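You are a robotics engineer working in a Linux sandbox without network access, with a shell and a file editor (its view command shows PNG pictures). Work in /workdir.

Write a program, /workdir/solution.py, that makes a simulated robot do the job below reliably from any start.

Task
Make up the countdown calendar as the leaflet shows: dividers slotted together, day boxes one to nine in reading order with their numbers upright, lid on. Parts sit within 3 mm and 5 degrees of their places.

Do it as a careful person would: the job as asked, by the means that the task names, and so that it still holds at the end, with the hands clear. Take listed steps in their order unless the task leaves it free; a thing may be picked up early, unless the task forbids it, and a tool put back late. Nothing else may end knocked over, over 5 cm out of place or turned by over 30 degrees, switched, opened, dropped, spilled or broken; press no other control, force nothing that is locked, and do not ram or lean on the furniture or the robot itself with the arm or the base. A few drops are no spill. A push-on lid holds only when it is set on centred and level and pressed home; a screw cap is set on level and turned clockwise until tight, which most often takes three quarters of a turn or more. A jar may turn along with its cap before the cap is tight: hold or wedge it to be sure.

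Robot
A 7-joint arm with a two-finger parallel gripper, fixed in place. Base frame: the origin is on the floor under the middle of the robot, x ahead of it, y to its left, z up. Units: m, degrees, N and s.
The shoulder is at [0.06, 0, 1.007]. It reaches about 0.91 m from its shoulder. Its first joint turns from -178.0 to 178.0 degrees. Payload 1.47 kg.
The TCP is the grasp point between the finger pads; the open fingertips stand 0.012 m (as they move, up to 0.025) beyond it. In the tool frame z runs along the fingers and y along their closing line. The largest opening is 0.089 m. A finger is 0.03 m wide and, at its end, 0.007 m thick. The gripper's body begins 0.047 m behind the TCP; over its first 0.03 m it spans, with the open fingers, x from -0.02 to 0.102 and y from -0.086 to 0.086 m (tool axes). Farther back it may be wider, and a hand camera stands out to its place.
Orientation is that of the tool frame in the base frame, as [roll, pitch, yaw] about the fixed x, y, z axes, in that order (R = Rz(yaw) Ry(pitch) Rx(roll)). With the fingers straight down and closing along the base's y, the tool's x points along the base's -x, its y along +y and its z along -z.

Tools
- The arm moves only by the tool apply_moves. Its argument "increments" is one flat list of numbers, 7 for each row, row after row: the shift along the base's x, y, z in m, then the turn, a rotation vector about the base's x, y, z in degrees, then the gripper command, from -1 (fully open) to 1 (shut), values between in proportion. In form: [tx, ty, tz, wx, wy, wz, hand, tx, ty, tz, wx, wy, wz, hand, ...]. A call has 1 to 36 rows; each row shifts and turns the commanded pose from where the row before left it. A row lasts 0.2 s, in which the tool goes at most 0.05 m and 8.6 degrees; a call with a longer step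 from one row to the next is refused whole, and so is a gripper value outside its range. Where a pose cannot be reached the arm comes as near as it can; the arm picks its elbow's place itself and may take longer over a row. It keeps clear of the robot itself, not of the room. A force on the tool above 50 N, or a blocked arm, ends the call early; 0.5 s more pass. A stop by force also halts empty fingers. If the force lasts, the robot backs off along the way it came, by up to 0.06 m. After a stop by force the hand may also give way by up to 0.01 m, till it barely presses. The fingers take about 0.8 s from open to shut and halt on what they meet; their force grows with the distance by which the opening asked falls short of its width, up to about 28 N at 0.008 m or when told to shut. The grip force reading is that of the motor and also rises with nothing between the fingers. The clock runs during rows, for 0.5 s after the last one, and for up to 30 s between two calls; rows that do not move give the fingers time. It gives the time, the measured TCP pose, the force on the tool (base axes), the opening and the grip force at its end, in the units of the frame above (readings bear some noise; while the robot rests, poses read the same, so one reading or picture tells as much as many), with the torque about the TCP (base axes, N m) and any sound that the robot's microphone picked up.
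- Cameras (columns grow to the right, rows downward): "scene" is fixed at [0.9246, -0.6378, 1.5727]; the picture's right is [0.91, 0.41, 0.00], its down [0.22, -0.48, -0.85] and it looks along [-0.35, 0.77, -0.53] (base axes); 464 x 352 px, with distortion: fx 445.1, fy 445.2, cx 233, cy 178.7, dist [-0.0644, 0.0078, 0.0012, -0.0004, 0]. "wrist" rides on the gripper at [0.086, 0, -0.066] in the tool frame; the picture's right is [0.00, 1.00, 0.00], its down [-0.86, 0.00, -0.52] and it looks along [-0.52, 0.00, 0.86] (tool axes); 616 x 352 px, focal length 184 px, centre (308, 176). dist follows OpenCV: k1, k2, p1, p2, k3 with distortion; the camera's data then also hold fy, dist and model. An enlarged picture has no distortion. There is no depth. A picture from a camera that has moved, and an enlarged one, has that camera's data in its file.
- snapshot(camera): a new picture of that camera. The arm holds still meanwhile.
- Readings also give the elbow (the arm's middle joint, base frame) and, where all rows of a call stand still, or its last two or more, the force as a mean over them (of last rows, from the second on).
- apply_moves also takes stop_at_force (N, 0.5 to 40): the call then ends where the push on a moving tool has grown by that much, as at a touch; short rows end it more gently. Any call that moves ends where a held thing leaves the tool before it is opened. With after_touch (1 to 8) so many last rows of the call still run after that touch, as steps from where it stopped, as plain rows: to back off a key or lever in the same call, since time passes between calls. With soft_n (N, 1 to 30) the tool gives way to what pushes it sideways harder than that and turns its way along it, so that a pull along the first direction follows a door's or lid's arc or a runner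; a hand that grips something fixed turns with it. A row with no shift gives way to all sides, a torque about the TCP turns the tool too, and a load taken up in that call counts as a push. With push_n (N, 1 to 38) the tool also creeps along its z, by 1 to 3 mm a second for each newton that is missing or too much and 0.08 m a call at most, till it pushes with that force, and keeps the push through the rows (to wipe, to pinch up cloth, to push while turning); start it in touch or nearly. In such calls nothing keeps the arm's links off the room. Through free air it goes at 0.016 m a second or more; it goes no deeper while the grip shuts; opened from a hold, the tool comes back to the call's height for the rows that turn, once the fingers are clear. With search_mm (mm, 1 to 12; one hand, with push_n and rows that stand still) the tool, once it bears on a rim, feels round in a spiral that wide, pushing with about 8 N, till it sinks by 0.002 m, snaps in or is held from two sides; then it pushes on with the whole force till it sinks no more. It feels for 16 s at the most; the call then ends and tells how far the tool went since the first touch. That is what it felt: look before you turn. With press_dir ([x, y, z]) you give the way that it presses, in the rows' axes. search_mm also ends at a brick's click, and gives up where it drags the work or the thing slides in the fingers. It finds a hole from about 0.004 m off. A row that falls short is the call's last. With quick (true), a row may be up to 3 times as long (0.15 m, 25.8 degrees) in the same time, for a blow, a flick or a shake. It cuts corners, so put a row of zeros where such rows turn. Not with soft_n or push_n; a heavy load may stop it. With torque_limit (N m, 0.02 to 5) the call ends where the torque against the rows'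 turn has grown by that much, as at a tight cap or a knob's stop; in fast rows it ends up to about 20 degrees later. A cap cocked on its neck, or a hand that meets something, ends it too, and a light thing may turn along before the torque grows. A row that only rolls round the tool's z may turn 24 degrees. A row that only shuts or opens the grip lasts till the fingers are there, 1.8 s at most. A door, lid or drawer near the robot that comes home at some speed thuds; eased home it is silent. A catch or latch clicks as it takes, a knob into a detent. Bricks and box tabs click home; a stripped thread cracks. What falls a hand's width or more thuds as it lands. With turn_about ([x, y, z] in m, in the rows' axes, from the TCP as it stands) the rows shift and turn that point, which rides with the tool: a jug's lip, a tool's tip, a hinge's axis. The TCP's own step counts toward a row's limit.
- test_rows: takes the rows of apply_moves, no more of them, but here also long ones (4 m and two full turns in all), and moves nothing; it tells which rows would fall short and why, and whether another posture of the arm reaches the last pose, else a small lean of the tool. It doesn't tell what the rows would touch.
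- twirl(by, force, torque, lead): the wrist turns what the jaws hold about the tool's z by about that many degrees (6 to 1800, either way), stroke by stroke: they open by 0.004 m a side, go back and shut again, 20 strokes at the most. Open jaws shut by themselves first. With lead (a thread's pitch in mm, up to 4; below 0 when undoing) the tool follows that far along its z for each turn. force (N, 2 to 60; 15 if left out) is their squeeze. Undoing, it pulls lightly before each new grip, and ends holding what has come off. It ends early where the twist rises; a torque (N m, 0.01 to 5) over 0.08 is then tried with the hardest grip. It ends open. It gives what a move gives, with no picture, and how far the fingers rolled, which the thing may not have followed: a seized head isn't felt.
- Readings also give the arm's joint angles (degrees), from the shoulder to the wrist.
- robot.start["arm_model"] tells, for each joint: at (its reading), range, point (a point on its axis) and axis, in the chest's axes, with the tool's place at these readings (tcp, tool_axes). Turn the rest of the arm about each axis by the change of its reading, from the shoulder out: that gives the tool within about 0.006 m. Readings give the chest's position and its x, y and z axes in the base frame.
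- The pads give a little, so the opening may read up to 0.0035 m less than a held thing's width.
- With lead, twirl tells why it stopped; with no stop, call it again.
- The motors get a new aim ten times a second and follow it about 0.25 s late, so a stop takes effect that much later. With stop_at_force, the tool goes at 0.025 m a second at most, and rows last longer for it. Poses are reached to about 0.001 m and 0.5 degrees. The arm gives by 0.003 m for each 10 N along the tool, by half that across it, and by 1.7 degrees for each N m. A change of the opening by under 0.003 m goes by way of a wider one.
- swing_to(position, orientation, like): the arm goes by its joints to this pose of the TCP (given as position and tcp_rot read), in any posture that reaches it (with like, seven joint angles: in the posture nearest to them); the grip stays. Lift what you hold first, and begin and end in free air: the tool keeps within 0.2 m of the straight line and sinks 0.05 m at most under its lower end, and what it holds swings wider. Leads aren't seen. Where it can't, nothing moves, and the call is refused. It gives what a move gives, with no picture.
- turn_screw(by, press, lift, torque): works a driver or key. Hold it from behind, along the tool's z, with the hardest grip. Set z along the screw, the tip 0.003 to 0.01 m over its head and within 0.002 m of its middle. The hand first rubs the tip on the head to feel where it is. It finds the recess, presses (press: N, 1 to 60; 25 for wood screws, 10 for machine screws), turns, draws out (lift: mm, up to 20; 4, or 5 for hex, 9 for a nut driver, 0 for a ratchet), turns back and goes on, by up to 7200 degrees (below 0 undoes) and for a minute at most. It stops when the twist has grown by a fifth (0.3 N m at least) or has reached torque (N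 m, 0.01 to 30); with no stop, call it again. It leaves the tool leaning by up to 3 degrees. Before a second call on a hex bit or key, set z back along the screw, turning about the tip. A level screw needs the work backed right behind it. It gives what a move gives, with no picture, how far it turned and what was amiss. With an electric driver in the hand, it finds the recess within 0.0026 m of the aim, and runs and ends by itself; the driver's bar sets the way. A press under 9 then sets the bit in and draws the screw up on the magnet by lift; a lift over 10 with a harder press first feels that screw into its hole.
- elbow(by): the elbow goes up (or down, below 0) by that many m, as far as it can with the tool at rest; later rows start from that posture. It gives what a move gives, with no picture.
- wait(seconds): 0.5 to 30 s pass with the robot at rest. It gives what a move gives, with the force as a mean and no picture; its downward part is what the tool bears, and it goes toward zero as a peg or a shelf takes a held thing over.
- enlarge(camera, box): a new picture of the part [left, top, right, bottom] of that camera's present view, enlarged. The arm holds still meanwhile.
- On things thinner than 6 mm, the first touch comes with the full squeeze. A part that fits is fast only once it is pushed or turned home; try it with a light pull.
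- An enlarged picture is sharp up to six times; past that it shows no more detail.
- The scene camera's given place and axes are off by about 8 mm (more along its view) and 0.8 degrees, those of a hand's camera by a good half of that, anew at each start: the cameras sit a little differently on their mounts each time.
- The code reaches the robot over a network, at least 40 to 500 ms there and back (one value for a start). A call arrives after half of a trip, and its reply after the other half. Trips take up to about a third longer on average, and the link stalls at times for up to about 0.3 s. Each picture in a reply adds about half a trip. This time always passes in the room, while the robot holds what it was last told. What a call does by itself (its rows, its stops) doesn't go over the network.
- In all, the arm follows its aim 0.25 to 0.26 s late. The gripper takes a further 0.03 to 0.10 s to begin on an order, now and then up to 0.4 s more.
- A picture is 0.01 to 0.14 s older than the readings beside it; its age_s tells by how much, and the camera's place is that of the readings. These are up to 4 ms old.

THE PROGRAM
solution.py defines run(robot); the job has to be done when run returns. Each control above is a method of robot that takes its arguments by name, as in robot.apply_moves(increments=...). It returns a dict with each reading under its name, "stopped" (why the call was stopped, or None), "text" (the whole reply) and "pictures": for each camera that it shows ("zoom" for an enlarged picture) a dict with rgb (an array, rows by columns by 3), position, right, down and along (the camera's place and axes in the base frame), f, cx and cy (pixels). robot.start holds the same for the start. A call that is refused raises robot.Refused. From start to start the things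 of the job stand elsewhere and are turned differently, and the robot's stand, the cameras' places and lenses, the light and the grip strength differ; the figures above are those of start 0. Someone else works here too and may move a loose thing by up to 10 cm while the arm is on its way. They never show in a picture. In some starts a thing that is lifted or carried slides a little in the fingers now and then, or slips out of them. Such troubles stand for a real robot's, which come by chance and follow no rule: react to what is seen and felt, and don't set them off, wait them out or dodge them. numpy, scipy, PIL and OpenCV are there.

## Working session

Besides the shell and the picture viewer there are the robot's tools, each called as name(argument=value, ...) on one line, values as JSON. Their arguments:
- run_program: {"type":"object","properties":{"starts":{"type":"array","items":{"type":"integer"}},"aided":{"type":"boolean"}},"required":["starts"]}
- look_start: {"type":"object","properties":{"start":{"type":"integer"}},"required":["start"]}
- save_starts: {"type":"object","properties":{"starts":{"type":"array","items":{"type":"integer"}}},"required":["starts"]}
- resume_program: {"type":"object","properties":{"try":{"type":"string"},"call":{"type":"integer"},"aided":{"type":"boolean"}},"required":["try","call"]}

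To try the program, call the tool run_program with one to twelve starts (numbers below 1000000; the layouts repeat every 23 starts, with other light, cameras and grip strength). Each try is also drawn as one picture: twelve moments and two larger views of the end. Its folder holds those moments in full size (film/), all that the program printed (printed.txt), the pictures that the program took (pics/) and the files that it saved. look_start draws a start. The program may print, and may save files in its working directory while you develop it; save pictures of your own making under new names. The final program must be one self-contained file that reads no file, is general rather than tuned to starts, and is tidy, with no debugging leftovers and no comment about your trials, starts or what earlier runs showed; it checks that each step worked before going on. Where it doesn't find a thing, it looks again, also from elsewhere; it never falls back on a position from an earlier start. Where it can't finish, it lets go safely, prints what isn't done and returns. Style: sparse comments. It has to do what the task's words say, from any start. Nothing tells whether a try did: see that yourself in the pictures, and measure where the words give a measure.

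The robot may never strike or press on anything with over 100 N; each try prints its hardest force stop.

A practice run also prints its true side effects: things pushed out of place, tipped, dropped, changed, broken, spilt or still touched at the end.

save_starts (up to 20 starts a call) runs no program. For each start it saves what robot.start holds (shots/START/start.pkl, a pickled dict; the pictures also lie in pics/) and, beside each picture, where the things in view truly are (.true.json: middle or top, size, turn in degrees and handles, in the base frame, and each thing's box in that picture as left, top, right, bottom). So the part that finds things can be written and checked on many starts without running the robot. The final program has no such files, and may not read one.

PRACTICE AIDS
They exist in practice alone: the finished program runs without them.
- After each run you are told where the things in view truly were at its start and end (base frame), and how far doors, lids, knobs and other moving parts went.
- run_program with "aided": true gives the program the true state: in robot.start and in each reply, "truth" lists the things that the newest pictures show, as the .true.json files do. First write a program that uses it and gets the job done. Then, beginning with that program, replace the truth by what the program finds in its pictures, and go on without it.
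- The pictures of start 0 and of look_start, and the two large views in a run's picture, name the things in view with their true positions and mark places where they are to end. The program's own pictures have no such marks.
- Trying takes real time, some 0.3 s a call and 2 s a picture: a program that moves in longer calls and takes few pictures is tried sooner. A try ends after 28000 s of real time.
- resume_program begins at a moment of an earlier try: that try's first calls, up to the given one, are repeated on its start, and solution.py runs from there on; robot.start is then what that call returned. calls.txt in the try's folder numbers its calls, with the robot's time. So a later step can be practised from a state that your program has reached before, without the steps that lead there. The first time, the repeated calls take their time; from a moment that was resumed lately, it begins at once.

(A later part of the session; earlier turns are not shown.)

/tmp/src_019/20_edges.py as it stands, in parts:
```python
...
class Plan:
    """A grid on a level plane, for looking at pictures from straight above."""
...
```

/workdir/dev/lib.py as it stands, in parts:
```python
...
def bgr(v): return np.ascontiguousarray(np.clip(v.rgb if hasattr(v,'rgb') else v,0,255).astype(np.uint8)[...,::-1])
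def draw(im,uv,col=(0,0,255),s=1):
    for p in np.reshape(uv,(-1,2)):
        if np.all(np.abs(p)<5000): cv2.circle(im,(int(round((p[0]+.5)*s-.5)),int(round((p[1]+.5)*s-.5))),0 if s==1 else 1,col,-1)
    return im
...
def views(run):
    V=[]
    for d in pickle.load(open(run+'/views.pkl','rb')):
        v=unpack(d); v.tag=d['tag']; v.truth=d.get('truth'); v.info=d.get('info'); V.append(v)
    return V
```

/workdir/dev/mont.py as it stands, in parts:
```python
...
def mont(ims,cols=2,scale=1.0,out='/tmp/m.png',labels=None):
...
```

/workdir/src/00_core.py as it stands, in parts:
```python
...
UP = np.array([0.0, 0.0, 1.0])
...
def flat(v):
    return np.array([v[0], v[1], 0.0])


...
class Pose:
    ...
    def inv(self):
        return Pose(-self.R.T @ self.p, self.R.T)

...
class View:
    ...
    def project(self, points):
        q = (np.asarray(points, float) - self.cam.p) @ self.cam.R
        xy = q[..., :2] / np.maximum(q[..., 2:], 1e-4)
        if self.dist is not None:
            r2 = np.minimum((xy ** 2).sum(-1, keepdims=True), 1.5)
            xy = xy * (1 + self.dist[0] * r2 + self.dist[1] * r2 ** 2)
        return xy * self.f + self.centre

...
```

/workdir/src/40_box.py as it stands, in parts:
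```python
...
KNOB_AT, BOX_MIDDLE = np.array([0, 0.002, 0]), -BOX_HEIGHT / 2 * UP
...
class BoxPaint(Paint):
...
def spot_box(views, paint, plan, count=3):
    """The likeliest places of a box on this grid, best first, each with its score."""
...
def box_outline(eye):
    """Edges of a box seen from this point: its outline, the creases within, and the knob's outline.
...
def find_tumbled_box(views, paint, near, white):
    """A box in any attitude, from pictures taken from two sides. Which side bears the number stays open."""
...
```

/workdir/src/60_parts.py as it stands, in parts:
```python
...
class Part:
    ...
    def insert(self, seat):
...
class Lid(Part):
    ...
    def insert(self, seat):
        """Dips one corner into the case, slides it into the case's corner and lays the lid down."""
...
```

run_program(starts=[11,3,7,14,20,27], aided=true)

```text
start 11: the program ran to its end; ended at 604 s after 293 calls; force stops 0; side effects: none; picture: runs/021_start11/film.png
truly, at the start (base frame, m): calendar case middle [0.332, 0.397, 0.779], turned 126.0 degrees; divider middle [0.258, 0.587, 0.771], turned -44.0 degrees; divider middle [0.314, 0.644, 0.771], turned -44.0 degrees; divider middle [0.23, 0.558, 0.771], turned -44.0 degrees; divider middle [0.286, 0.616, 0.771], turned -44.0 degrees; day box middle [0.403, 0.148, 0.769], turned 4.0 degrees; day box middle [0.171, 0.684, 0.77], turned 49.0 degrees; day box middle [0.453, 0.54, 0.77], turned 146.0 degrees; day box middle [0.502, 0.333, 0.77], turned 37.0 degrees; day box middle [0.499, 0.117, 0.77], turned -131.0 degrees; day box middle [0.584, 0.403, 0.77], turned 71.0 degrees; day box middle [0.077, 0.508, 0.77], turned 69.0 degrees; day box middle [0.594, 0.096, 0.77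], turned 174.0 degrees; day box middle [0.124, 0.77, 0.762], turned -75.0 degrees; calendar lid middle [0.713, 0.218, 0.76], turned -83.0 degrees; project board middle [0.38, 0.404, 0.744], turned -44.0 degrees
truly, at the end (base frame, m): calendar case middle [0.332, 0.397, 0.779], turned 126.0 degrees; divider middle [0.258, 0.587, 0.771], turned -44.0 degrees; divider middle [0.314, 0.644, 0.771], turned -44.0 degrees; divider middle [0.229, 0.558, 0.771], turned -44.0 degrees; divider middle [0.286, 0.616, 0.771], turned -44.0 degrees; day box middle [0.403, 0.148, 0.769], turned 4.0 degrees; day box middle [0.171, 0.684, 0.77], turned 49.0 degrees; day box middle [0.25, 0.477, 0.771], turned 53.0 degrees; day box middle [0.247, 0.472, 0.816], turned 114.0 degrees; day box middle [0.499, 0.117, 0.77], turned -131.0 degrees; day box middle [0.584, 0.403, 0.77], turned 71.0 degrees; day box middle [0.077, 0.508, 0.77], turned 69.0 degrees; day box middle [0.599, 0.161, 0.77], turned 127.0 degrees; day box middle [0.108, 0.574, 0.77], turned -67.0 degrees; calendar lid middle [0.713, 0.218, 0.76], turned -83.0 degrees; project board middle [0.38, 0.404, 0.744], turned -44.0 degrees

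start 3: the program ran to its end; ended at 584 s after 300 calls; force stops 0; side effects: none; picture: runs/021_start3/film.png
truly, at the start (base frame, m): calendar case middle [0.286, 0.456, 0.779], turned -45.0 degrees; divider middle [0.152, 0.626, 0.771], turned -45.0 degrees; divider middle [0.209, 0.682, 0.771], turned -45.0 degrees; divider middle [0.124, 0.598, 0.771], turned -45.0 degrees; divider middle [0.18, 0.654, 0.771], turned -45.0 degrees; day box middle [0.185, 0.323, 0.77], turned -161.0 degrees; day box middle [0.142, 0.788, 0.77], turned 105.0 degrees; day box middle [0.54, 0.389, 0.77], turned 160.0 degrees; day box middle [0.054, 0.526, 0.77], turned 82.0 degrees; day box middle [0.307, 0.256, 0.77], turned 148.0 degrees; day box middle [0.446, 0.293, 0.77], turned -129.0 degrees; day box middle [-0.049, 0.606, 0.77], turned 168.0 degrees; day box middle [0.378, 0.581, 0.768], turned 101.0 degrees; day box middle [0.007, 0.771, 0.767], turned -85.0 degrees; calendar lid middle [0.505, 0.117, 0.76], turned 6.0 degrees; project board middle [0.272, 0.442, 0.744], turned -45.0 degrees
truly, at the end (base frame, m): calendar case middle [0.286, 0.456, 0.779], turned -45.0 degrees; divider middle [0.152, 0.626, 0.771], turned -45.0 degrees; divider middle [0.209, 0.682, 0.771], turned -45.0 degrees; divider middle [0.124, 0.598, 0.771], turned -45.0 degrees; divider middle [0.18, 0.654, 0.771], turned -45.0 degrees; day box middle [0.408, 0.221, 0.77], turned 143.0 degrees; day box middle [0.142, 0.788, 0.77], turned 105.0 degrees; day box middle [0.42, 0.383, 0.769], turned -163.0 degrees; day box middle [0.122, 0.502, 0.77], turned 48.0 degrees; day box middle [0.307, 0.256, 0.77], turned 148.0 degrees; day box middle [0.446, 0.293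, 0.77], turned -129.0 degrees; day box middle [-0.049, 0.606, 0.77], turned 168.0 degrees; day box middle [0.363, 0.375, 0.771], turned -136.0 degrees; day box middle [0.007, 0.771, 0.767], turned -85.0 degrees; calendar lid middle [0.505, 0.117, 0.76], turned 6.0 degrees; project board middle [0.272, 0.442, 0.744], turned -45.0 degrees

start 7: the program ran to its end; ended at 371 s after 220 calls; force stops 0; side effects: none; picture: runs/021_start7/film.png
truly, at the start (base frame, m): calendar case middle [0.397, 0.415, 0.779], turned -46.0 degrees; divider middle [0.267, 0.588, 0.771], turned -46.0 degrees; divider middle [0.325, 0.643, 0.771], turned -46.0 degrees; divider middle [0.238, 0.561, 0.771], turned -46.0 degrees; divider middle [0.296, 0.616, 0.771], turned -46.0 degrees; day box middle [0.413, 0.159, 0.77], turned -40.0 degrees; day box middle [0.223, 0.439, 0.77], turned 75.0 degrees; day box middle [0.476, 0.292, 0.77], turned 170.0 degrees; day box middle [0.488, 0.505, 0.77], turned 76.0 degrees; day box middle [0.496, 0.082, 0.77], turned 67.0 degrees; day box middle [0.566, 0.452, 0.769], turned 176.0 degrees; day box middle [0.366, 0.248, 0.77], turned 176.0 degrees; day box middle [0.241, 0.34, 0.77], turned -110.0 degrees; day box middle [0.036, 0.583, 0.77], turned -164.0 degrees; calendar lid middle [0.642, 0.205, 0.76], turned 19.0 degrees; project board middle [0.383, 0.401, 0.744], turned -46.0 degrees
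truly, at the end (base frame, m): calendar case middle [0.397, 0.415, 0.779], turned -46.0 degrees; divider middle [0.267, 0.588, 0.771], turned -46.0 degrees; divider middle [0.325, 0.643, 0.771], turned -46.0 degrees; divider middle [0.238, 0.561, 0.771], turned -46.0 degrees; divider middle [0.296, 0.616, 0.771], turned -46.0 degrees; day box middle [0.413, 0.159, 0.77], turned -40.0 degrees; day box middle [0.192, 0.516, 0.77], turned 3.0 degrees; day box middle [0.476, 0.291, 0.77], turned 170.0 degrees; day box middle [0.251, 0.492, 0.769], turned 37.0 degrees; day box middle [0.496, 0.082, 0.77], turned 67.0 degrees; day box middle [0.566, 0.452, 0.769], turned 176.0 degrees; day box middle [0.47, 0.22, 0.77], turned -100.0 degrees; day box middle [0.471, 0.311, 0.803], turned -125.0 degrees; day box middle [0.036, 0.583, 0.77], turned -164.0 degrees; calendar lid middle [0.642, 0.205, 0.76], turned 19.0 degrees; project board middle [0.383, 0.401, 0.744], turned -46.0 degrees

start 14: the program ran to its end; ended at 422 s after 216 calls; force stops 0; side effects: none; picture: runs/021_start14/film.png
truly, at the start (base frame, m): calendar case middle [0.47, 0.271, 0.779], turned -44.0 degrees; divider middle [0.334, 0.439, 0.771], turned -44.0 degrees; divider middle [0.39, 0.496, 0.771], turned -44.0 degrees; divider middle [0.306, 0.411, 0.771], turned -44.0 degrees; divider middle [0.362, 0.468, 0.771], turned -44.0 degrees; day box middle [0.414, 0.148, 0.77], turned 34.0 degrees; day box middle [0.405, 0.595, 0.762], turned -77.0 degrees; day box middle [0.62, -0.08, 0.77], turned -109.0 degrees; day box middle [0.249, 0.307, 0.77], turned 140.0 degrees; day box middle [0.542, 0.005, 0.77], turned 126.0 degrees; day box middle [0.663, 0.294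, 0.768], turned 89.0 degrees; day box middle [0.123, 0.428, 0.77], turned 41.0 degrees; day box middle [0.449, 0.077, 0.77], turned 158.0 degrees; day box middle [0.172, 0.502, 0.77], turned 169.0 degrees; calendar lid middle [0.734, 0.041, 0.76], turned 0.0 degrees; card stand middle [0.348, 0.453, 0.758], turned -44.0 degrees
truly, at the end (base frame, m): calendar case middle [0.47, 0.271, 0.779], turned -44.0 degrees; divider middle [0.334, 0.439, 0.771], turned -44.0 degrees; divider middle [0.39, 0.496, 0.771], turned -44.0 degrees; divider middle [0.299, 0.417, 0.771], turned -44.0 degrees; divider middle [0.362, 0.468, 0.771], turned -44.0 degrees; day box middle [0.414, 0.148, 0.77], turned 34.0 degrees; day box middle [0.405, 0.595, 0.762], turned -77.0 degrees; day box middle [0.628, 0.001, 0.773], turned -114.0 degrees; day box middle [0.582, 0.164, 0.77], turned -70.0 degrees; day box middle [0.367, 0.335, 0.771], turned -75.0 degrees; day box middle [0.663, 0.294, 0.768], turned 89.0 degrees; day box middle [0.123, 0.428, 0.77], turned 41.0 degrees; day box middle [0.559, 0.1, 0.77], turned 162.0 degrees; day box middle [0.172, 0.502, 0.77], turned 169.0 degrees; calendar lid middle [0.734, 0.041, 0.76], turned 0.0 degrees; project board middle [0.456, 0.256, 0.744], turned -44.0 degrees

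start 20: the program ran to its end; ended at 526 s after 260 calls; force stops 0; side effects: none; picture: runs/021_start20/film.png
truly, at the start (base frame, m): calendar case middle [0.445, 0.492, 0.779], turned -53.0 degrees; divider middle [0.258, 0.59, 0.771], turned -45.0 degrees; divider middle [0.315, 0.647, 0.771], turned -45.0 degrees; divider middle [0.23, 0.562, 0.771], turned -45.0 degrees; divider middle [0.286, 0.619, 0.771], turned -45.0 degrees; day box middle [0.538, 0.248, 0.77], turned 168.0 degrees; day box middle [0.071, 0.506, 0.77], turned -78.0 degrees; day box middle [0.243, 0.328, 0.77], turned -20.0 degrees; day box middle [0.016, 0.612, 0.768], turned -158.0 degrees; day box middle [0.317, 0.259, 0.77], turned 130.0 degrees; day box middle [0.631, 0.145, 0.77], turned -137.0 degrees; day box middle [0.072, 0.679, 0.767], turned -55.0 degrees; day box middle [0.467, 0.317, 0.77], turned -28.0 degrees; day box middle [0.176, 0.687, 0.77], turned -18.0 degrees; calendar lid middle [0.714, 0.308, 0.76], turned 43.0 degrees; card stand middle [0.272, 0.605, 0.758], turned -45.0 degrees
truly, at the end (base frame, m): calendar case middle [0.446, 0.492, 0.779], turned -53.0 degrees; divider middle [0.258, 0.59, 0.771], turned -45.0 degrees; divider middle [0.315, 0.647, 0.771], turned -45.0 degrees; divider middle [0.23, 0.562, 0.771], turned -45.0 degrees; divider middle [0.286, 0.619, 0.771], turned -45.0 degrees; day box middle [0.286, 0.463, 0.77], turned 170.0 degrees; day box middle [0.071, 0.506, 0.77], turned -78.0 degrees; day box middle [0.411, 0.613, 0.769], turned -139.0 degrees; day box middle [0.092, 0.589, 0.77], turned -94.0 degrees; day box middle [0.317, 0.259, 0.77], turned 130.0 degrees; day box middle [0.565, 0.108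, 0.77], turned 154.0 degrees; day box middle [0.072, 0.679, 0.767], turned -55.0 degrees; day box middle [0.467, 0.317, 0.77], turned -28.0 degrees; calendar lid middle [0.714, 0.308, 0.76], turned 43.0 degrees; card stand middle [0.272, 0.605, 0.758], turned -45.0 degrees; project board middle [0.378, 0.407, 0.744], turned -45.0 degrees

start 27: the program ran to its end; ended at 479 s after 234 calls; force stops 0; side effects: none; picture: runs/021_start27/film.png
truly, at the start (base frame, m): calendar case middle [0.525, 0.07, 0.779], turned -90.0 degrees; divider middle [0.55, 0.285, 0.771], turned -90.0 degrees; divider middle [0.63, 0.285, 0.771], turned -90.0 degrees; divider middle [0.51, 0.285, 0.771], turned -90.0 degrees; divider middle [0.59, 0.285, 0.771], turned -90.0 degrees; day box middle [0.332, -0.241, 0.768], turned 52.0 degrees; day box middle [0.339, 0.439, 0.77], turned -37.0 degrees; day box middle [0.679, -0.002, 0.768], turned -159.0 degrees; day box middle [0.387, -0.099, 0.77], turned 65.0 degrees; day box middle [0.328, 0.038, 0.768], turned 14.0 degrees; day box middle [0.648, -0.127, 0.77], turned 70.0 degrees; day box middle [0.372, 0.279, 0.77], turned -12.0 degrees; day box middle [0.426, -0.274, 0.77], turned -8.0 degrees; day box middle [0.449, 0.445, 0.77], turned 91.0 degrees; calendar lid middle [0.568, -0.271, 0.76], turned -26.0 degrees; project board middle [0.505, 0.07, 0.744], turned -90.0 degrees
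truly, at the end (base frame, m): calendar case middle [0.525, 0.07, 0.779], turned -90.0 degrees; divider middle [0.55, 0.285, 0.771], turned -90.0 degrees; divider middle [0.63, 0.285, 0.771], turned -90.0 degrees; divider middle [0.51, 0.285, 0.771], turned -90.0 degrees; divider middle [0.59, 0.285, 0.771], turned -90.0 degrees; day box middle [0.332, -0.241, 0.768], turned 52.0 degrees; day box middle [0.339, 0.439, 0.77], turned -37.0 degrees; day box middle [0.679, -0.002, 0.768], turned -159.0 degrees; day box middle [0.387, -0.099, 0.77], turned 65.0 degrees; day box middle [0.375, 0.032, 0.77], turned 0.0 degrees; day box middle [0.578, -0.127, 0.77], turned -57.0 degrees; day box middle [0.541, -0.045, 0.771], turned 172.0 degrees; day box middle [0.426, -0.274, 0.77], turned -8.0 degrees; day box middle [0.555, 0.182, 0.771], turned -1.0 degrees; calendar lid middle [0.568, -0.271, 0.76], turned -26.0 degrees; card stand middle [0.57, 0.285, 0.758], turned -90.0 degrees
```

```bash
cd /workdir && for s in 11 3 7; do echo "#### $s"; cut -c1-190 runs/021_start$s/log.txt | grep -v -e look_over -e 'label' ; done
```

```text
#### 11
 calibrate P(331.3 396.7 809.2 y36.1 t0.0) mount [86.0 -3.1 -69.5] white [97.6 -179.6] board P(375.4 407.3 747.2 y-44.0 t0.0) cpu10
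== drop day box 8
  locate P(594.0 95.6 780.2 y173.4 t0.7) ERR [-0.1 -0.4 0.4] yaw -0.6 tilt 0.7/0 sup 0.84 V13
  choose_grasp 0 P(0.0 2.0 27.3 y0.0 t0.0) 12.8 
  confirm P(594.0 95.7 780.0 y173.4 t0.3) ERR [-0.0 -0.2 0.2] yaw -0.6 tilt 0.3/0 sup 0.88 0.81 V14
 pick P(-0.9 2.0 27.7 y0.2 t0.0) open 12.9
 locate P(598.6 161.4 780.3 y127.3 t1.0) ERR [-0.3 0.3 0.5] yaw 0.3 tilt 1.0/0 sup 0.61 V15
upright
== drop day box 3
  locate P(452.1 539.6 779.9 y145.9 t0.1) ERR [-0.9 -0.4 0.1] yaw -0.1 tilt 0.1/0 sup 0.83 V16
  choose_grasp 0 P(0.0 2.0 27.3 y90.0 t0.0) 12.8 
  confirm P(452.6 539.5 778.7 y145.4 t1.0) ERR [-0.4 -0.4 -1.1] yaw -0.6 tilt 1.0/0 sup 0.79 0.67 V17
 pick P(0.0 1.8 26.7 y90.3 t0.0) open 12.8
  locate RAISED Setback('day box 3 was not found')
setback day box 3 was not found
  locate RAISED Setback('day box 3 was not found')
setback day box 3 was not found
  locate RAISED Setback('day box 3 was not found')
setback day box 3 was not found
  locate RAISED Setback('day box 3 was not found')
setback day box 3 was not found
  locate RAISED Setback('day box 3 was not found')
setback day box 3 was not found
XX not righted
== drop day box 9
  locate P(124.4 770.0 770.8 y-74.5 t0.3) ERR [0.4 0.0 -1.0] yaw 0.5 tilt 0.3/0 sup 0.55 V63
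  choose_grasp 27 P(3.5 2.0 30.7 y0.0 t18.0) 12.8 
  confirm P(124.4 769.9 771.3 y-74.5 t0.1) ERR [0.5 -0.1 -0.5] yaw 0.5 tilt 0.1/0 sup 0.92 0.91 V64
 pick P(3.2 2.0 30.6 y-0.2 t18.0) open 12.6
   ~~ 174 heard: thud
 locate P(107.4 574.3 776.8 y-66.7 t3.6) ERR [-0.9 0.9 -2.9] yaw 0.3 tilt 3.6/0 sup 0.68 V65
upright
== drop day box 4
  locate P(501.7 333.0 779.8 y37.2 t0.4) ERR [-0.3 0.1 -0.0] yaw 0.2 tilt 0.4/0 sup 0.87 V66
  choose_grasp 0 P(0.0 2.0 27.3 y180.0 t0.0) 12.8 
  confirm P(501.9 333.1 779.3 y37.2 t0.2) ERR [-0.1 0.1 -0.5] yaw 0.2 tilt 0.2/0 sup 0.90 0.80 V67
 pick P(-0.2 2.0 27.9 y179.9 t0.2) open 13.2
  locate RAISED Setback('day box 4 was not found')
setback day box 4 was not found
  locate RAISED Setback('day box 4 was not found')
setback day box 4 was not found
  locate RAISED Setback('day box 4 was not found')
setback day box 4 was not found
  locate RAISED Setback('day box 4 was not found')
setback day box 4 was not found
 locate P(247.0 472.6 825.1 y113.6 t0.5) ERR [0.1 0.5 -0.7] yaw -0.4 tilt 0.5/0 sup 0.88 V116 cpu9
RIGHTED
#### 3
 calibrate P(286.4 456.2 810.1 y-45.0 t0.0) mount [89.8 1.8 -65.8] white [44.1 -116.3] board P(278.6 445.1 748.1 y-44.0 t0.0) cpu9
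== drop day box 4
  locate P(53.8 526.0 781.1 y82.0 t0.4) ERR [-0.3 0.1 1.3] yaw 0.0 tilt 0.4/0 sup 0.81 V10
  choose_grasp 0 P(0.0 2.0 27.3 y180.0 t0.0) 12.8 
  confirm P(53.8 526.2 780.8 y82.0 t0.2) ERR [-0.3 0.2 1.0] yaw -0.0 tilt 0.2/0 sup 0.90 0.91 V11
 pick P(0.1 2.0 27.1 y-179.9 t0.1) open 12.8
 locate P(121.9 502.5 779.9 y48.5 t1.5) ERR [-0.0 0.7 0.1] yaw 0.5 tilt 1.5/0 sup 0.87 V12
upright
== drop day box 8
  locate P(379.5 581.7 778.1 y100.3 t11.4) ERR [0.1 -0.6 0.5] yaw -0.7 tilt 11.4/11 sup 0.41 V13
  choose_grasp 15 P(0.0 4.0 29.5 y-90.0 t10.0) 12.8 
  confirm P(379.6 581.9 778.4 y100.1 t11.5) ERR [0.2 -0.5 0.8] yaw -0.9 tilt 11.5/11 sup 0.87 0.82 V14
 pick P(-0.0 4.3 30.0 y-89.8 t9.8) open 13
  locate RAISED Setback('day box 8 was not found')
setback day box 8 was not found
  locate RAISED Setback('day box 8 was not found')
setback day box 8 was not found
  locate RAISED Setback('day box 8 was not found')
setback day box 8 was not found
   !! short 139 locate P(310.0 348.4 867.0 y172.1 t0.1) P(320.6 342.7 868.7 y172.0 t0.0) (19.5 0.5 35 134 -0.6 45.3 62.7)
  unwind UNWOUND (51 -14.7 1.6 126 0.5 69.2 60.2)
  locate RAISED Setback('day box 8 was not found')
setback day box 8 was not found
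  locate RAISED Setback('day box 8 was not found')
setback day box 8 was not found
XX not righted
== drop day box 1
  locate P(184.4 323.2 780.4 y-160.9 t0.1) ERR [-0.6 0.2 0.6] yaw 0.1 tilt 0.1/0 sup 0.95 V66
  choose_grasp 0 P(0.0 2.0 27.3 y0.0 t0.0) 12.8 
  confirm P(184.4 323.2 780.2 y-161.0 t0.1) ERR [-0.6 0.2 0.4] yaw 0.0 tilt 0.1/0 sup 0.90 0.92 V67
 pick P(0.3 2.0 27.5 y0.3 t0.2) open 12.9
   ~~ 186 heard: thud
 locate P(407.6 220.7 780.4 y143.4 t0.2) ERR [-0.3 -0.3 0.6] yaw 0.4 tilt 0.2/0 sup 0.87 V68
upright
== drop day box 3
  locate P(539.9 389.0 779.5 y160.1 t0.2) ERR [-0.1 -0.1 -0.3] yaw 0.1 tilt 0.2/0 sup 0.70 V69
  choose_grasp 0 P(0.0 2.0 27.3 y0.0 t0.0) 12.8 
  confirm P(539.8 388.8 780.1 y160.1 t0.1) ERR [-0.1 -0.2 0.3] yaw 0.1 tilt 0.1/0 sup 0.89 0.88 V70
 pick P(-0.3 2.0 27.7 y0.2 t0.2) open 12.7
  locate RAISED Setback('day box 3 was not found')
setback day box 3 was not found
  locate RAISED Setback('day box 3 was not found')
setback day box 3 was not found
  locate RAISED Setback('day box 3 was not found')
setback day box 3 was not found
  locate RAISED Setback('day box 3 was not found')
setback day box 3 was not found
  locate RAISED Setback('day box 3 was not found')
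setback day box 3 was not found
XX not righted
#### 7
 calibrate P(397.3 415.2 809.6 y-46.4 t0.0) mount [84.0 -4.2 -59.9] white [73.5 -119.3] board P(383.8 401.8 747.6 y-46.0 t0.0) cpu9
== drop day box 2
  locate P(223.1 438.4 780.4 y75.3 t0.9) ERR [0.3 -0.5 0.6] yaw 0.3 tilt 0.9/0 sup 0.95 V10
  choose_grasp 0 P(0.0 2.0 27.3 y180.0 t0.0) 12.8 
  confirm P(223.1 438.5 780.2 y75.3 t0.2) ERR [0.1 -0.4 0.4] yaw 0.3 tilt 0.2/0 sup 0.91 0.89 V11
 pick P(0.7 2.0 28.0 y179.8 t0.1) open 12.6
 locate P(192.1 515.6 780.8 y2.7 t0.1) ERR [0.1 -0.4 1.0] yaw -0.3 tilt 0.1/0 sup 0.78 V12
upright
== drop day box 4
  locate P(488.7 504.8 779.5 y75.7 t0.7) ERR [0.7 -0.1 -0.3] yaw -0.3 tilt 0.7/0 sup 0.70 V13
  choose_grasp 0 P(0.0 2.0 27.3 y180.0 t0.0) 12.8 
  confirm P(488.3 504.8 780.0 y76.1 t0.3) ERR [0.4 -0.2 0.2] yaw 0.1 tilt 0.3/0 sup 0.94 0.76 V14
 pick P(0.5 2.0 27.4 y-179.8 t0.2) open 12.9
  locate RAISED Setback('day box 4 was not found')
setback day box 4 was not found
  locate RAISED Setback('day box 4 was not found')
setback day box 4 was not found
  locate RAISED Setback('day box 4 was not found')
setback day box 4 was not found
  locate RAISED Setback('day box 4 was not found')
setback day box 4 was not found
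  locate RAISED Setback('day box 4 was not found')
setback day box 4 was not found
XX not righted
== drop day box 7
  locate P(365.7 248.0 779.0 y175.7 t1.2) ERR [-0.3 0.2 -0.8] yaw -0.3 tilt 1.2/0 sup 0.84 V60
  choose_grasp 0 P(0.0 2.0 27.3 y0.0 t0.0) 12.8 
  confirm P(365.9 247.8 779.6 y175.6 t0.1) ERR [-0.1 -0.2 -0.2] yaw -0.4 tilt 0.1/0 sup 0.87 0.79 V61
 pick P(-1.1 2.0 27.2 y-0.1 t0.1) open 12.9
   ~~ 174 heard: thud
 locate P(469.8 220.2 779.9 y-99.5 t0.1) ERR [-0.2 0.2 0.1] yaw 0.5 tilt 0.1/0 sup 0.70 V62
upright
== drop day box 8
  locate P(241.3 339.8 779.5 y-110.1 t1.1) ERR [0.4 -0.1 -0.3] yaw -0.1 tilt 1.1/0 sup 0.72 V63
  choose_grasp 0 P(0.0 2.0 27.3 y0.0 t0.0) 12.8 
  confirm P(241.0 339.9 779.9 y-110.2 t0.5) ERR [-0.1 -0.1 0.1] yaw -0.2 tilt 0.5/0 sup 0.89 0.80 V64
 pick P(0.2 2.0 26.9 y-0.1 t0.2) open 12.6
  locate RAISED Setback('day box 8 was not found')
setback day box 8 was not found
 locate P(451.9 301.0 775.0 y55.5 t3.5) ERR [-23.6 9.7 -4.8] yaw -114.5 tilt 3.5/0 sup 0.44 V77
RIGHTED
```

```bash
cd /workdir && for s in 14 20 27; do echo "#### $s"; cut -c1-190 runs/021_start$s/log.txt | grep -v -e look_over -e 'label' -e 'locate RAISED' ; done; cat dev/lib.py dev/mont.py
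```

```text
#### 14
 calibrate P(470.2 270.5 809.4 y-44.5 t0.0) mount [89.9 -1.6 -67.1] white [91.9 -192.9] board P(451.4 255.9 747.4 y-44.0 t0.0) cpu9
== drop day box 3
  locate P(620.9 -80.9 778.1 y-108.9 t1.5) ERR [1.2 -0.9 -1.7] yaw 0.1 tilt 1.5/0 sup 0.84 V10
  choose_grasp 0 P(0.0 2.0 27.3 y-90.0 t0.0) 12.8 
  confirm P(620.2 -80.6 780.3 y-109.5 t0.6) ERR [0.3 -0.5 0.5] yaw -0.5 tilt 0.6/0 sup 0.86 0.78 V11
 pick P(0.0 1.8 28.2 y-89.9 t0.0) open 12.9
   ~~ 40 heard: thud
 locate P(627.8 1.5 781.8 y-114.5 t4.1) ERR [0.5 0.5 -1.0] yaw -0.5 tilt 4.1/4 sup 0.80 V12
upright
== drop day box 5
  locate P(541.8 5.5 778.8 y125.0 t1.3) ERR [0.0 0.4 -1.0] yaw -1.0 tilt 1.3/0 sup 0.80 V13
  choose_grasp 0 P(0.0 2.0 27.3 y0.0 t0.0) 12.8 
  confirm P(541.5 5.5 779.5 y125.4 t0.3) ERR [-0.4 0.5 -0.3] yaw -0.6 tilt 0.3/0 sup 0.89 0.83 V14
 pick P(0.7 2.0 27.5 y0.1 t0.3) open 12.6
setback day box 5 was not found
setback day box 5 was not found
setback day box 5 was not found
setback day box 5 was not found
setback day box 5 was not found
XX not righted
== drop day box 8
  locate P(449.1 76.0 780.1 y157.5 t0.4) ERR [0.1 -0.9 0.3] yaw -0.5 tilt 0.4/0 sup 0.93 V60
  choose_grasp 0 P(0.0 2.0 27.3 y0.0 t0.0) 12.8 
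  confirm P(449.4 76.4 781.1 y157.9 t0.7) ERR [0.3 -0.6 1.3] yaw -0.1 tilt 0.7/0 sup 0.90 0.70 V61
 pick P(-0.9 2.0 28.5 y-0.0 t0.0) open 12.8
   !! 164 stopped in row 10: the held thing left the tool; the commanded pose is now the measured one open 0
   ~~ 164 heard: thud
setback the day box 8 slipped out of the fingers
== drop day box 4
  locate P(248.9 306.9 780.3 y140.3 t0.4) ERR [-0.1 -0.1 0.5] yaw 0.3 tilt 0.4/0 sup 0.88 V62
  choose_grasp 0 P(0.0 2.0 27.3 y180.0 t0.0) 12.8 
  confirm P(249.0 307.1 780.2 y140.0 t0.5) ERR [-0.1 -0.0 0.4] yaw 0.0 tilt 0.5/0 sup 0.92 0.87 V63
 pick P(0.2 2.0 27.8 y179.9 t0.2) open 12.8
 locate P(567.2 173.5 771.3 y47.3 t90.0) ERR [0.0 0.1 0.3] yaw 0.3 tilt 90.0/90 sup 0.23 V66
  choose_grasp 74 P(0.0 17.6 5.0 y-90.0 t40.0) 45.6 tumbled
  confirm P(567.2 173.7 771.7 y46.9 t89.7) ERR [0.0 0.3 0.7] yaw -0.1 tilt 89.7/90 sup 0.99 0.75 V67
 pick P(-0.6 17.8 5.8 y-90.1 t40.0) open 44.8
  lower bears: part P(150.9 -5.8 -23.2 y-25.9 t15.9) F [0.0 0.2 2.4]
 put_aside done
 locate P(582.4 163.8 780.1 y-70.3 t0.5) ERR [0.3 -0.1 0.3] yaw -0.3 tilt 0.5/0 sup 0.90 V68
RIGHTED
#### 20
 calibrate P(445.3 491.9 808.9 y37.4 t0.0) mount [84.9 3.2 -63.5] white [60.0 -188.7] board P(372.6 402.1 746.9 y-46.0 t0.0) cpu9
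== drop day box 6
  locate P(631.7 145.1 778.0 y-136.8 t0.7) ERR [0.7 0.3 -1.8] yaw 0.2 tilt 0.7/0 sup 0.90 V10
  choose_grasp 0 P(0.0 2.0 27.3 y0.0 t0.0) 12.8 
  confirm P(631.3 145.0 779.4 y-136.9 t0.2) ERR [0.3 -0.0 -0.4] yaw 0.1 tilt 0.2/0 sup 0.89 0.82 V11
 pick P(-0.2 2.0 28.2 y0.1 t0.0) open 12.6
   ~~ 40 heard: thud
 locate P(564.8 107.6 778.4 y154.2 t2.2) ERR [-0.1 0.0 -1.4] yaw 0.2 tilt 2.2/0 sup 0.77 V12
upright
== drop day box 3
  locate P(242.5 328.0 779.4 y-19.5 t0.2) ERR [-0.5 -0.0 -0.4] yaw 0.5 tilt 0.2/0 sup 0.68 V13
  choose_grasp 0 P(0.0 2.0 27.3 y-90.0 t0.0) 12.8 
  confirm P(242.9 328.0 779.0 y-19.4 t0.3) ERR [-0.1 -0.0 -0.8] yaw 0.6 tilt 0.3/0 sup 0.90 0.79 V14
 pick P(-0.0 2.6 28.1 y-89.7 t0.1) open 13.1
setback day box 3 was not found
   !! short 95 locate P(461.5 465.7 918.9 y-101.7 t6.8) P(416.5 564.2 881.5 y-90.5 t0.0) (176 -66.1 -91 87.9 -67.9 83.3 5.1)
   !! short 96 locate/unwind P(462.0 465.1 927.8 y-101.7 t7.2) P(461.5 465.7 1006.9 y-101.7 t6.8) (175 -63.3 -92.6 87.7 -64.7 81.7 3.9)
  unwind UNWOUND (59.8 -14.5 -1.9 126 -0.5 69.1 -31.3)
setback day box 3 was not found
setback day box 3 was not found
setback day box 3 was not found
   !! short 172 locate P(464.1 466.4 919.8 y-101.8 t7.5) P(415.1 566.0 881.5 y-90.3 t0.0) (175 -63.6 -93.6 88.2 -65 80.3 4)
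   !! short 173 locate/unwind P(465.2 465.0 937.7 y-102.3 t7.4) P(464.1 466.4 1006.9 y-101.8 t7.5) (176 -62.2 -92.7 86.6 -63.5 82 3.6)
  unwind UNWOUND (59.8 -14.7 -1.6 126 -0.7 69 -31)
setback day box 3 was not found
XX not righted
== drop day box 4
  locate P(14.2 613.7 777.1 y-158.3 t12.4) ERR [-0.4 0.1 -0.5] yaw -0.3 tilt 12.4/12 sup 0.89 V77
  choose_grasp 0 P(0.0 2.0 27.3 y0.0 t0.0) 12.8 
  confirm P(14.5 613.5 777.4 y-158.7 t11.9) ERR [-0.2 0.0 -0.2] yaw -0.7 tilt 11.9/12 sup 0.88 0.84 V78
 pick P(-0.1 2.0 27.6 y-0.2 t0.2) open 12.8
   ~~ 211 heard: thud
 locate P(92.0 588.3 780.7 y-93.6 t0.9) ERR [-0.1 -0.6 0.9] yaw 0.4 tilt 0.9/0 sup 0.58 V79
upright
== drop day box 1
  locate P(537.9 248.2 779.4 y168.5 t0.4) ERR [-0.1 0.2 -0.4] yaw 0.5 tilt 0.4/0 sup 0.83 V80
  choose_grasp 0 P(0.0 2.0 27.3 y0.0 t0.0) 12.8 
  confirm P(537.9 248.1 779.5 y168.4 t0.2) ERR [-0.1 0.2 -0.3] yaw 0.4 tilt 0.2/0 sup 0.92 0.91 V81
 pick P(0.7 2.0 28.0 y-0.0 t0.1) open 12.9
 locate P(381.1 595.9 807.0 y-125.4 t63.1) ERR [-0.4 -0.6 -0.4] yaw 13.6 tilt 63.1/64 sup 0.68 V84
  choose_grasp 57 P(7.7 6.4 31.3 y30.0 t36.0) 12.8 tumbled
  confirm P(381.3 596.4 807.3 y-126.0 t63.9) ERR [-0.4 -0.3 0.0] yaw 13.0 tilt 63.9/64 sup 0.97 0.81 V85
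 pick P(7.6 7.3 31.1 y30.1 t36.1) open 12.7
  lower bears: part P(-74.4 -143.6 -28.6 y-137.4 t0.2) F [-0.1 -0.2 2.4]
 put_aside done
 locate P(286.7 463.0 779.4 y170.1 t0.6) ERR [0.6 -0.0 -0.4] yaw 0.1 tilt 0.6/0 sup 0.93 V86
RIGHTED
#### 27
 calibrate P(524.9 70.3 809.6 y0.0 t0.0) mount [90.1 1.5 -73.4] white [30.3 -121.8] board P(508.0 72.0 747.6 y-90.0 t0.0) cpu10
== drop day box 5
  locate P(326.4 38.1 776.5 y14.1 t11.3) ERR [0.3 0.1 -1.1] yaw 0.1 tilt 11.3/11 sup 0.90 V10
  choose_grasp 30 P(3.9 2.0 30.9 y180.0 t20.0) 12.8 
  confirm P(326.1 38.1 777.6 y14.0 t10.5) ERR [-0.1 0.0 -0.1] yaw -0.0 tilt 10.5/11 sup 0.89 0.81 V11
 pick P(4.2 2.0 31.1 y179.9 t20.1) open 12.3
   !! 38 stopped in row 7: the held thing left the tool; the commanded pose is now the measured one open 0
setback the day box 5 slipped out of the fingers
== drop day box 7
  locate P(371.8 279.6 779.6 y-12.4 t0.4) ERR [-0.1 0.6 -0.2] yaw -0.4 tilt 0.4/0 sup 0.54 V12
  choose_grasp 0 P(0.0 2.0 27.3 y-90.0 t0.0) 12.8 
  confirm P(372.2 279.6 780.7 y-12.4 t0.3) ERR [0.1 0.6 0.9] yaw -0.4 tilt 0.3/0 sup 0.90 0.80 V13
 pick P(0.0 2.0 27.0 y-89.8 t0.2) open 12.8
setback day box 7 was not found
setback day box 7 was not found
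setback day box 7 was not found
setback day box 7 was not found
   unwind UNWOUND (37.8 -13.7 -27.7 128 -15.8 40.5 19.2)
setback day box 7 was not found
XX not righted
== drop day box 6
  locate P(648.0 -126.8 780.2 y70.1 t0.3) ERR [-0.1 0.2 0.4] yaw 0.1 tilt 0.3/0 sup 0.68 V59
  choose_grasp 0 P(0.0 2.0 27.3 y180.0 t0.0) 12.8 
  confirm P(647.9 -126.8 780.3 y70.2 t0.2) ERR [-0.1 0.2 0.5] yaw 0.2 tilt 0.2/0 sup 0.89 0.88 V60
 pick P(0.0 2.0 27.6 y179.9 t0.4) open 12.9
 locate P(577.8 -127.4 780.3 y-57.3 t0.9) ERR [-0.3 -0.3 0.5] yaw -0.3 tilt 0.9/0 sup 0.68 V61
upright
== drop day box 9
  locate P(448.5 445.7 780.0 y90.4 t0.2) ERR [-0.4 0.7 0.2] yaw -0.6 tilt 0.2/0 sup 0.65 V62
  choose_grasp 0 P(0.0 2.0 27.3 y180.0 t0.0) 12.8 
  confirm P(448.6 445.5 780.8 y90.5 t0.2) ERR [-0.4 0.6 1.0] yaw -0.5 tilt 0.2/0 sup 0.89 0.83 V63
 pick P(0.8 2.0 27.4 y-180.0 t0.2) open 13
setback day box 9 was not found
setback day box 9 was not found
 locate P(554.8 181.1 793.3 y179.9 t13.8) ERR [-0.0 1.5 12.8] yaw -179.1 tilt 13.8/90 sup 0.41 V82
RIGHTED
import glob,pickle,sys,json,os
sys.path.insert(0,'/workdir/dev')
from mont import mont
for _f in sorted(glob.glob('/workdir/src/*.py')): exec(compile(open(_f).read(),_f,'exec'))
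np.set_printoptions(precision=2,suppress=True,linewidth=200)
def unpack(d,mount=None):
    if 'png' in d: d['rgb']=cv2.imdecode(d['png'],1)
    v=View(d)
    if d.get('tool') is not None:
        v.tool=Pose(*d['tool']); v.opening=d['opening']
        if mount is not None: v.cam=v.tool@mount
        elif 'cam' in d: v.cam=Pose(*d['cam'])
    return v
def bgr(v): return np.ascontiguousarray(np.clip(v.rgb if hasattr(v,'rgb') else v,0,255).astype(np.uint8)[...,::-1])
def draw(im,uv,col=(0,0,255),s=1):
    for p in np.reshape(uv,(-1,2)):
        if np.all(np.abs(p)<5000): cv2.circle(im,(int(round((p[0]+.5)*s-.5)),int(round((p[1]+.5)*s-.5))),0 if s==1 else 1,col,-1)
    return im
def dataset(run):
    D=pickle.load(open(run+'/data.pkl','rb'));c=pickle.load(open(run+'/cal.pkl','rb'))
    M=Pose(*c['M']);V=[]
    for d in D['views']:
        v=unpack(d,M);v.tag=d['tag'];v.at=d.get('at');v.truth=d.get('truth');V.append(v)
    return V,D['truth'],Pose(*c['C']),c['white'],Pose(*c['board'])
def views(run):
    V=[]
    for d in pickle.load(open(run+'/views.pkl','rb')):
        v=unpack(d); v.tag=d['tag']; v.truth=d.get('truth'); v.info=d.get('info'); V.append(v)
    return V
import sys,cv2,numpy as np
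def mont(ims,cols=2,scale=1.0,out='/tmp/m.png',labels=None):
    ims=[cv2.resize(i,None,fx=scale,fy=scale,interpolation=cv2.INTER_CUBIC if scale>1 else cv2.INTER_AREA) if scale!=1 else i.copy() for i in ims]
    ims=[cv2.cvtColor(i,cv2.COLOR_GRAY2BGR) if i.ndim==2 else i for i in ims]
    h=max(i.shape[0] for i in ims);w=max(i.shape[1] for i in ims)
    rows=(len(ims)+cols-1)//cols
    M=np.zeros((rows*h,cols*w,3),np.uint8)
    for k,i in enumerate(ims):
        if labels: cv2.putText(i,str(labels[k]),(2,12),0,0.42,(0,255,255),1)
        M[k//cols*h:k//cols*h+i.shape[0],k%cols*w:k%cols*w+i.shape[1]]=i
    cv2.imwrite(out,M)
if __name__=='__main__':
    out,cols,scale=sys.argv[1],int(sys.argv[2]),float(sys.argv[3])
    mont([cv2.imread(f) for f in sys.argv[4:]],cols,scale,out,[f.split('/')[-1][:-4] for f in sys.argv[4:]])
```

```bash
cd /workdir && cat > /tmp/a.py <<'E'
import sys; sys.path.insert(0,'dev')
from lib import *
ims=[];lab=[]
for s,ks in ((11,(18,19,20)),(3,(15,16,17)),(7,(15,16,17)),(14,(15,16,17)),(20,(15,16,17)),(27,(14,15,16))):
    V=views('runs/021_start%d'%s)
    for k in ks:
        ims.append(bgr(V[k])); lab.append('%d V%d'%(s,k))
mont(ims,3,0.7,labels=lab)
E
python3 /tmp/a.py
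```

```text
(no output)
```

View /tmp/m.png

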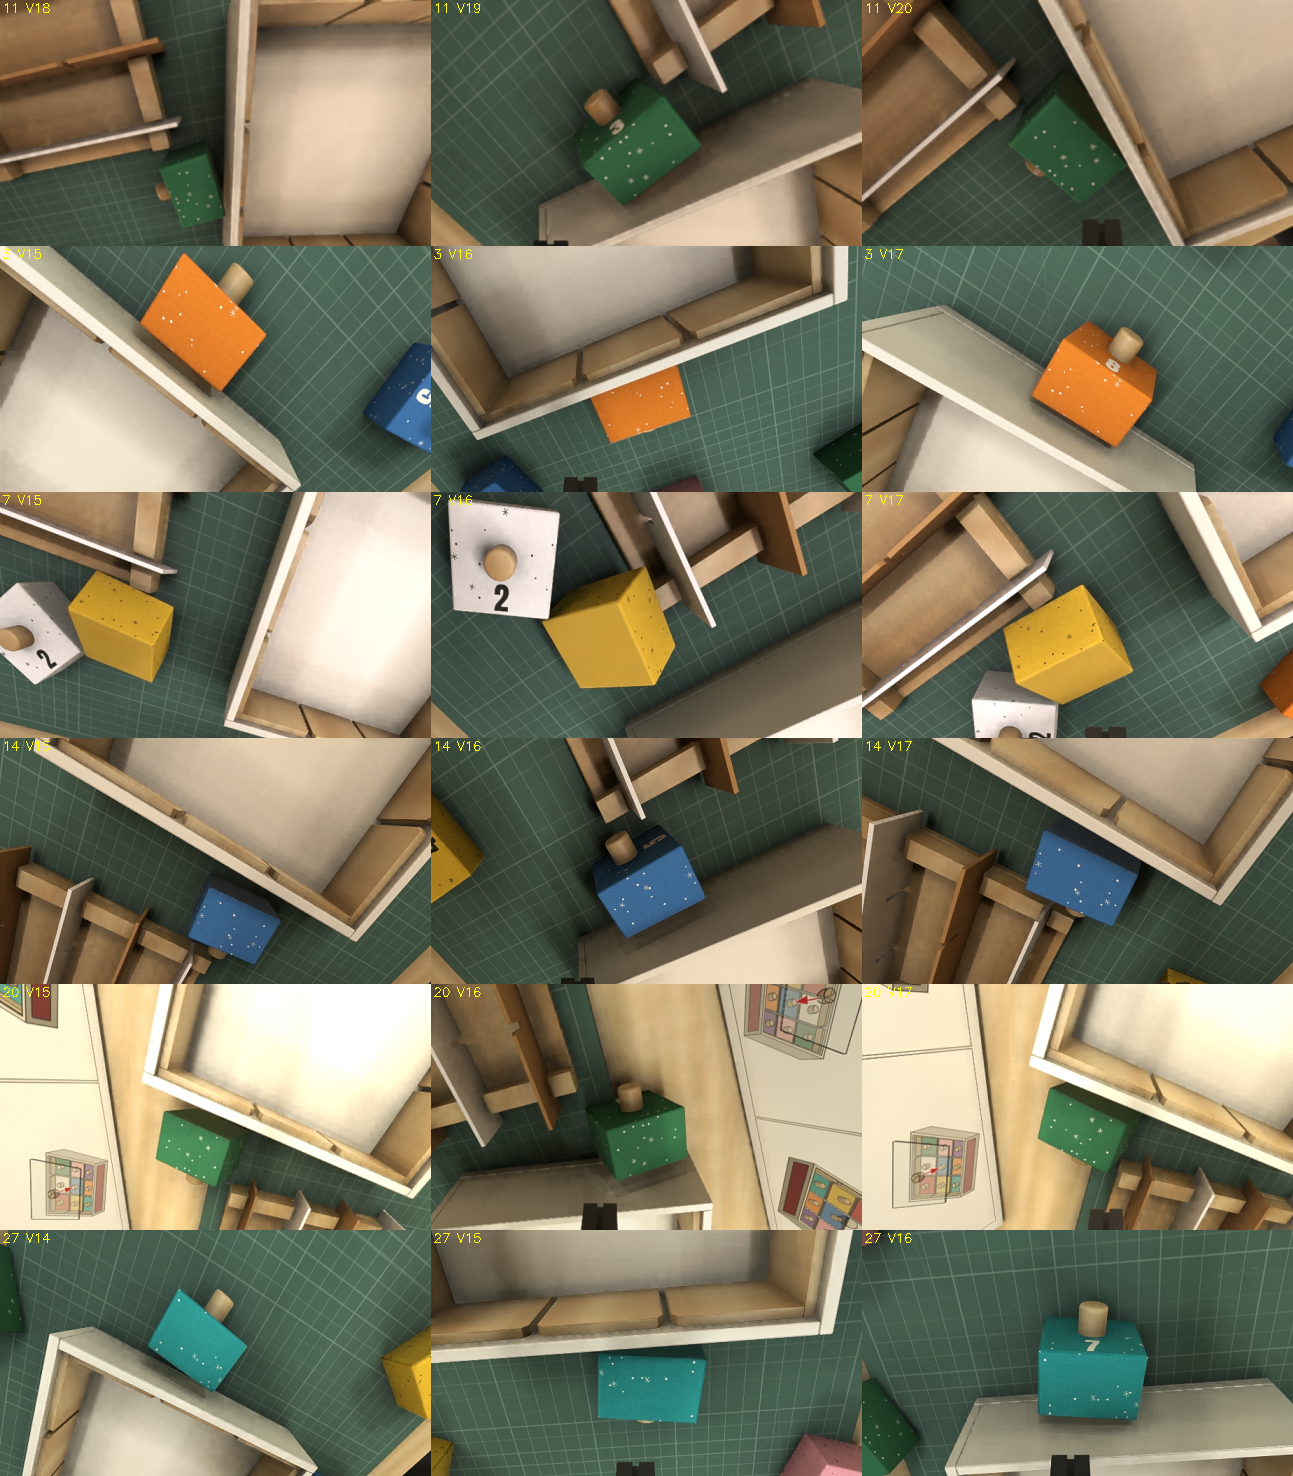

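```bash
cd /workdir && cat > /tmp/b.py <<'E'
import sys,time; sys.path.insert(0,'dev')
from lib import *
ims=[];lab=[]
for s,k,n in ((11,18,3),(3,15,8),(7,15,4),(14,15,5),(20,15,3),(27,14,7)):
    V=views('runs/021_start%d'%s)
    info=V[k].info; white=info['white']; paint=BoxPaint(n,white)
    T=[t for t in V[k].truth if t['name'].endswith('box') and t['tilt']>30]
    print(s,[(t['centre'],t['tilt']) for t in T])
    c=np.array(T[0]['centre']); near=flat(c)+(info['board'][0][2]+0.032)*UP
    (score,near),=spot_box([V[k]],paint,Plan(Pose(near),0.09,0.09,0.002),1)
    t0=time.time()
    pose,sup=find_tumbled_box(V[k+1:k+3],paint,near,white)
    print('  score',score,near,'sup',sup,pose(BOX_MIDDLE),pose.tilt,time.time()-t0)
    for v in V[k:k+3]:
        im=bgr(v); o=box_outline(pose.inv()(v.cam.p)); draw(im,v.project(pose(np.vstack(o)[:,:3]))); ims.append(im); lab.append('%d %.2f'%(s,sup))
mont(ims,3,0.7,labels=lab)
E
python3 /tmp/b.py
```

```text
11 [([0.25, 0.477, 0.771], 90)]
  score 0.7627559900283813 [0.25 0.47 0.78] sup 0.31831571559201133 [0.26 0.47 0.78] 113.31845974816336 2.658050775527954
3 [([0.363, 0.375, 0.771], 90)]
  score 0.7957486510276794 [0.36 0.38 0.78] sup 0.31517354347731136 [0.36 0.38 0.79] 116.16775548113388 2.5294365882873535
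7 [([0.251, 0.492, 0.769], 143)]
  score 0.7874599695205688 [0.26 0.49 0.78] sup 0.307124512749994 [0.25 0.49 0.77] 92.66374153037276 1.646444320678711
14 [([0.367, 0.335, 0.771], 90)]
  score 0.8418580293655396 [0.36 0.33 0.78] sup 0.37894735468592344 [0.37 0.33 0.78] 63.00848530409608 1.6204807758331299
20 [([0.41, 0.613, 0.769], 92)]
  score 0.7530001401901245 [0.41 0.61 0.78] sup 0.3252542171599262 [0.42 0.61 0.78] 111.01316826726743 1.645106315612793
27 [([0.541, -0.045, 0.771], 90)]
  score 0.830138623714447 [ 0.54 -0.04  0.78] sup 0.3473832733810043 [ 0.54 -0.04  0.78] 65.55957539345236 1.6614625453948975
```

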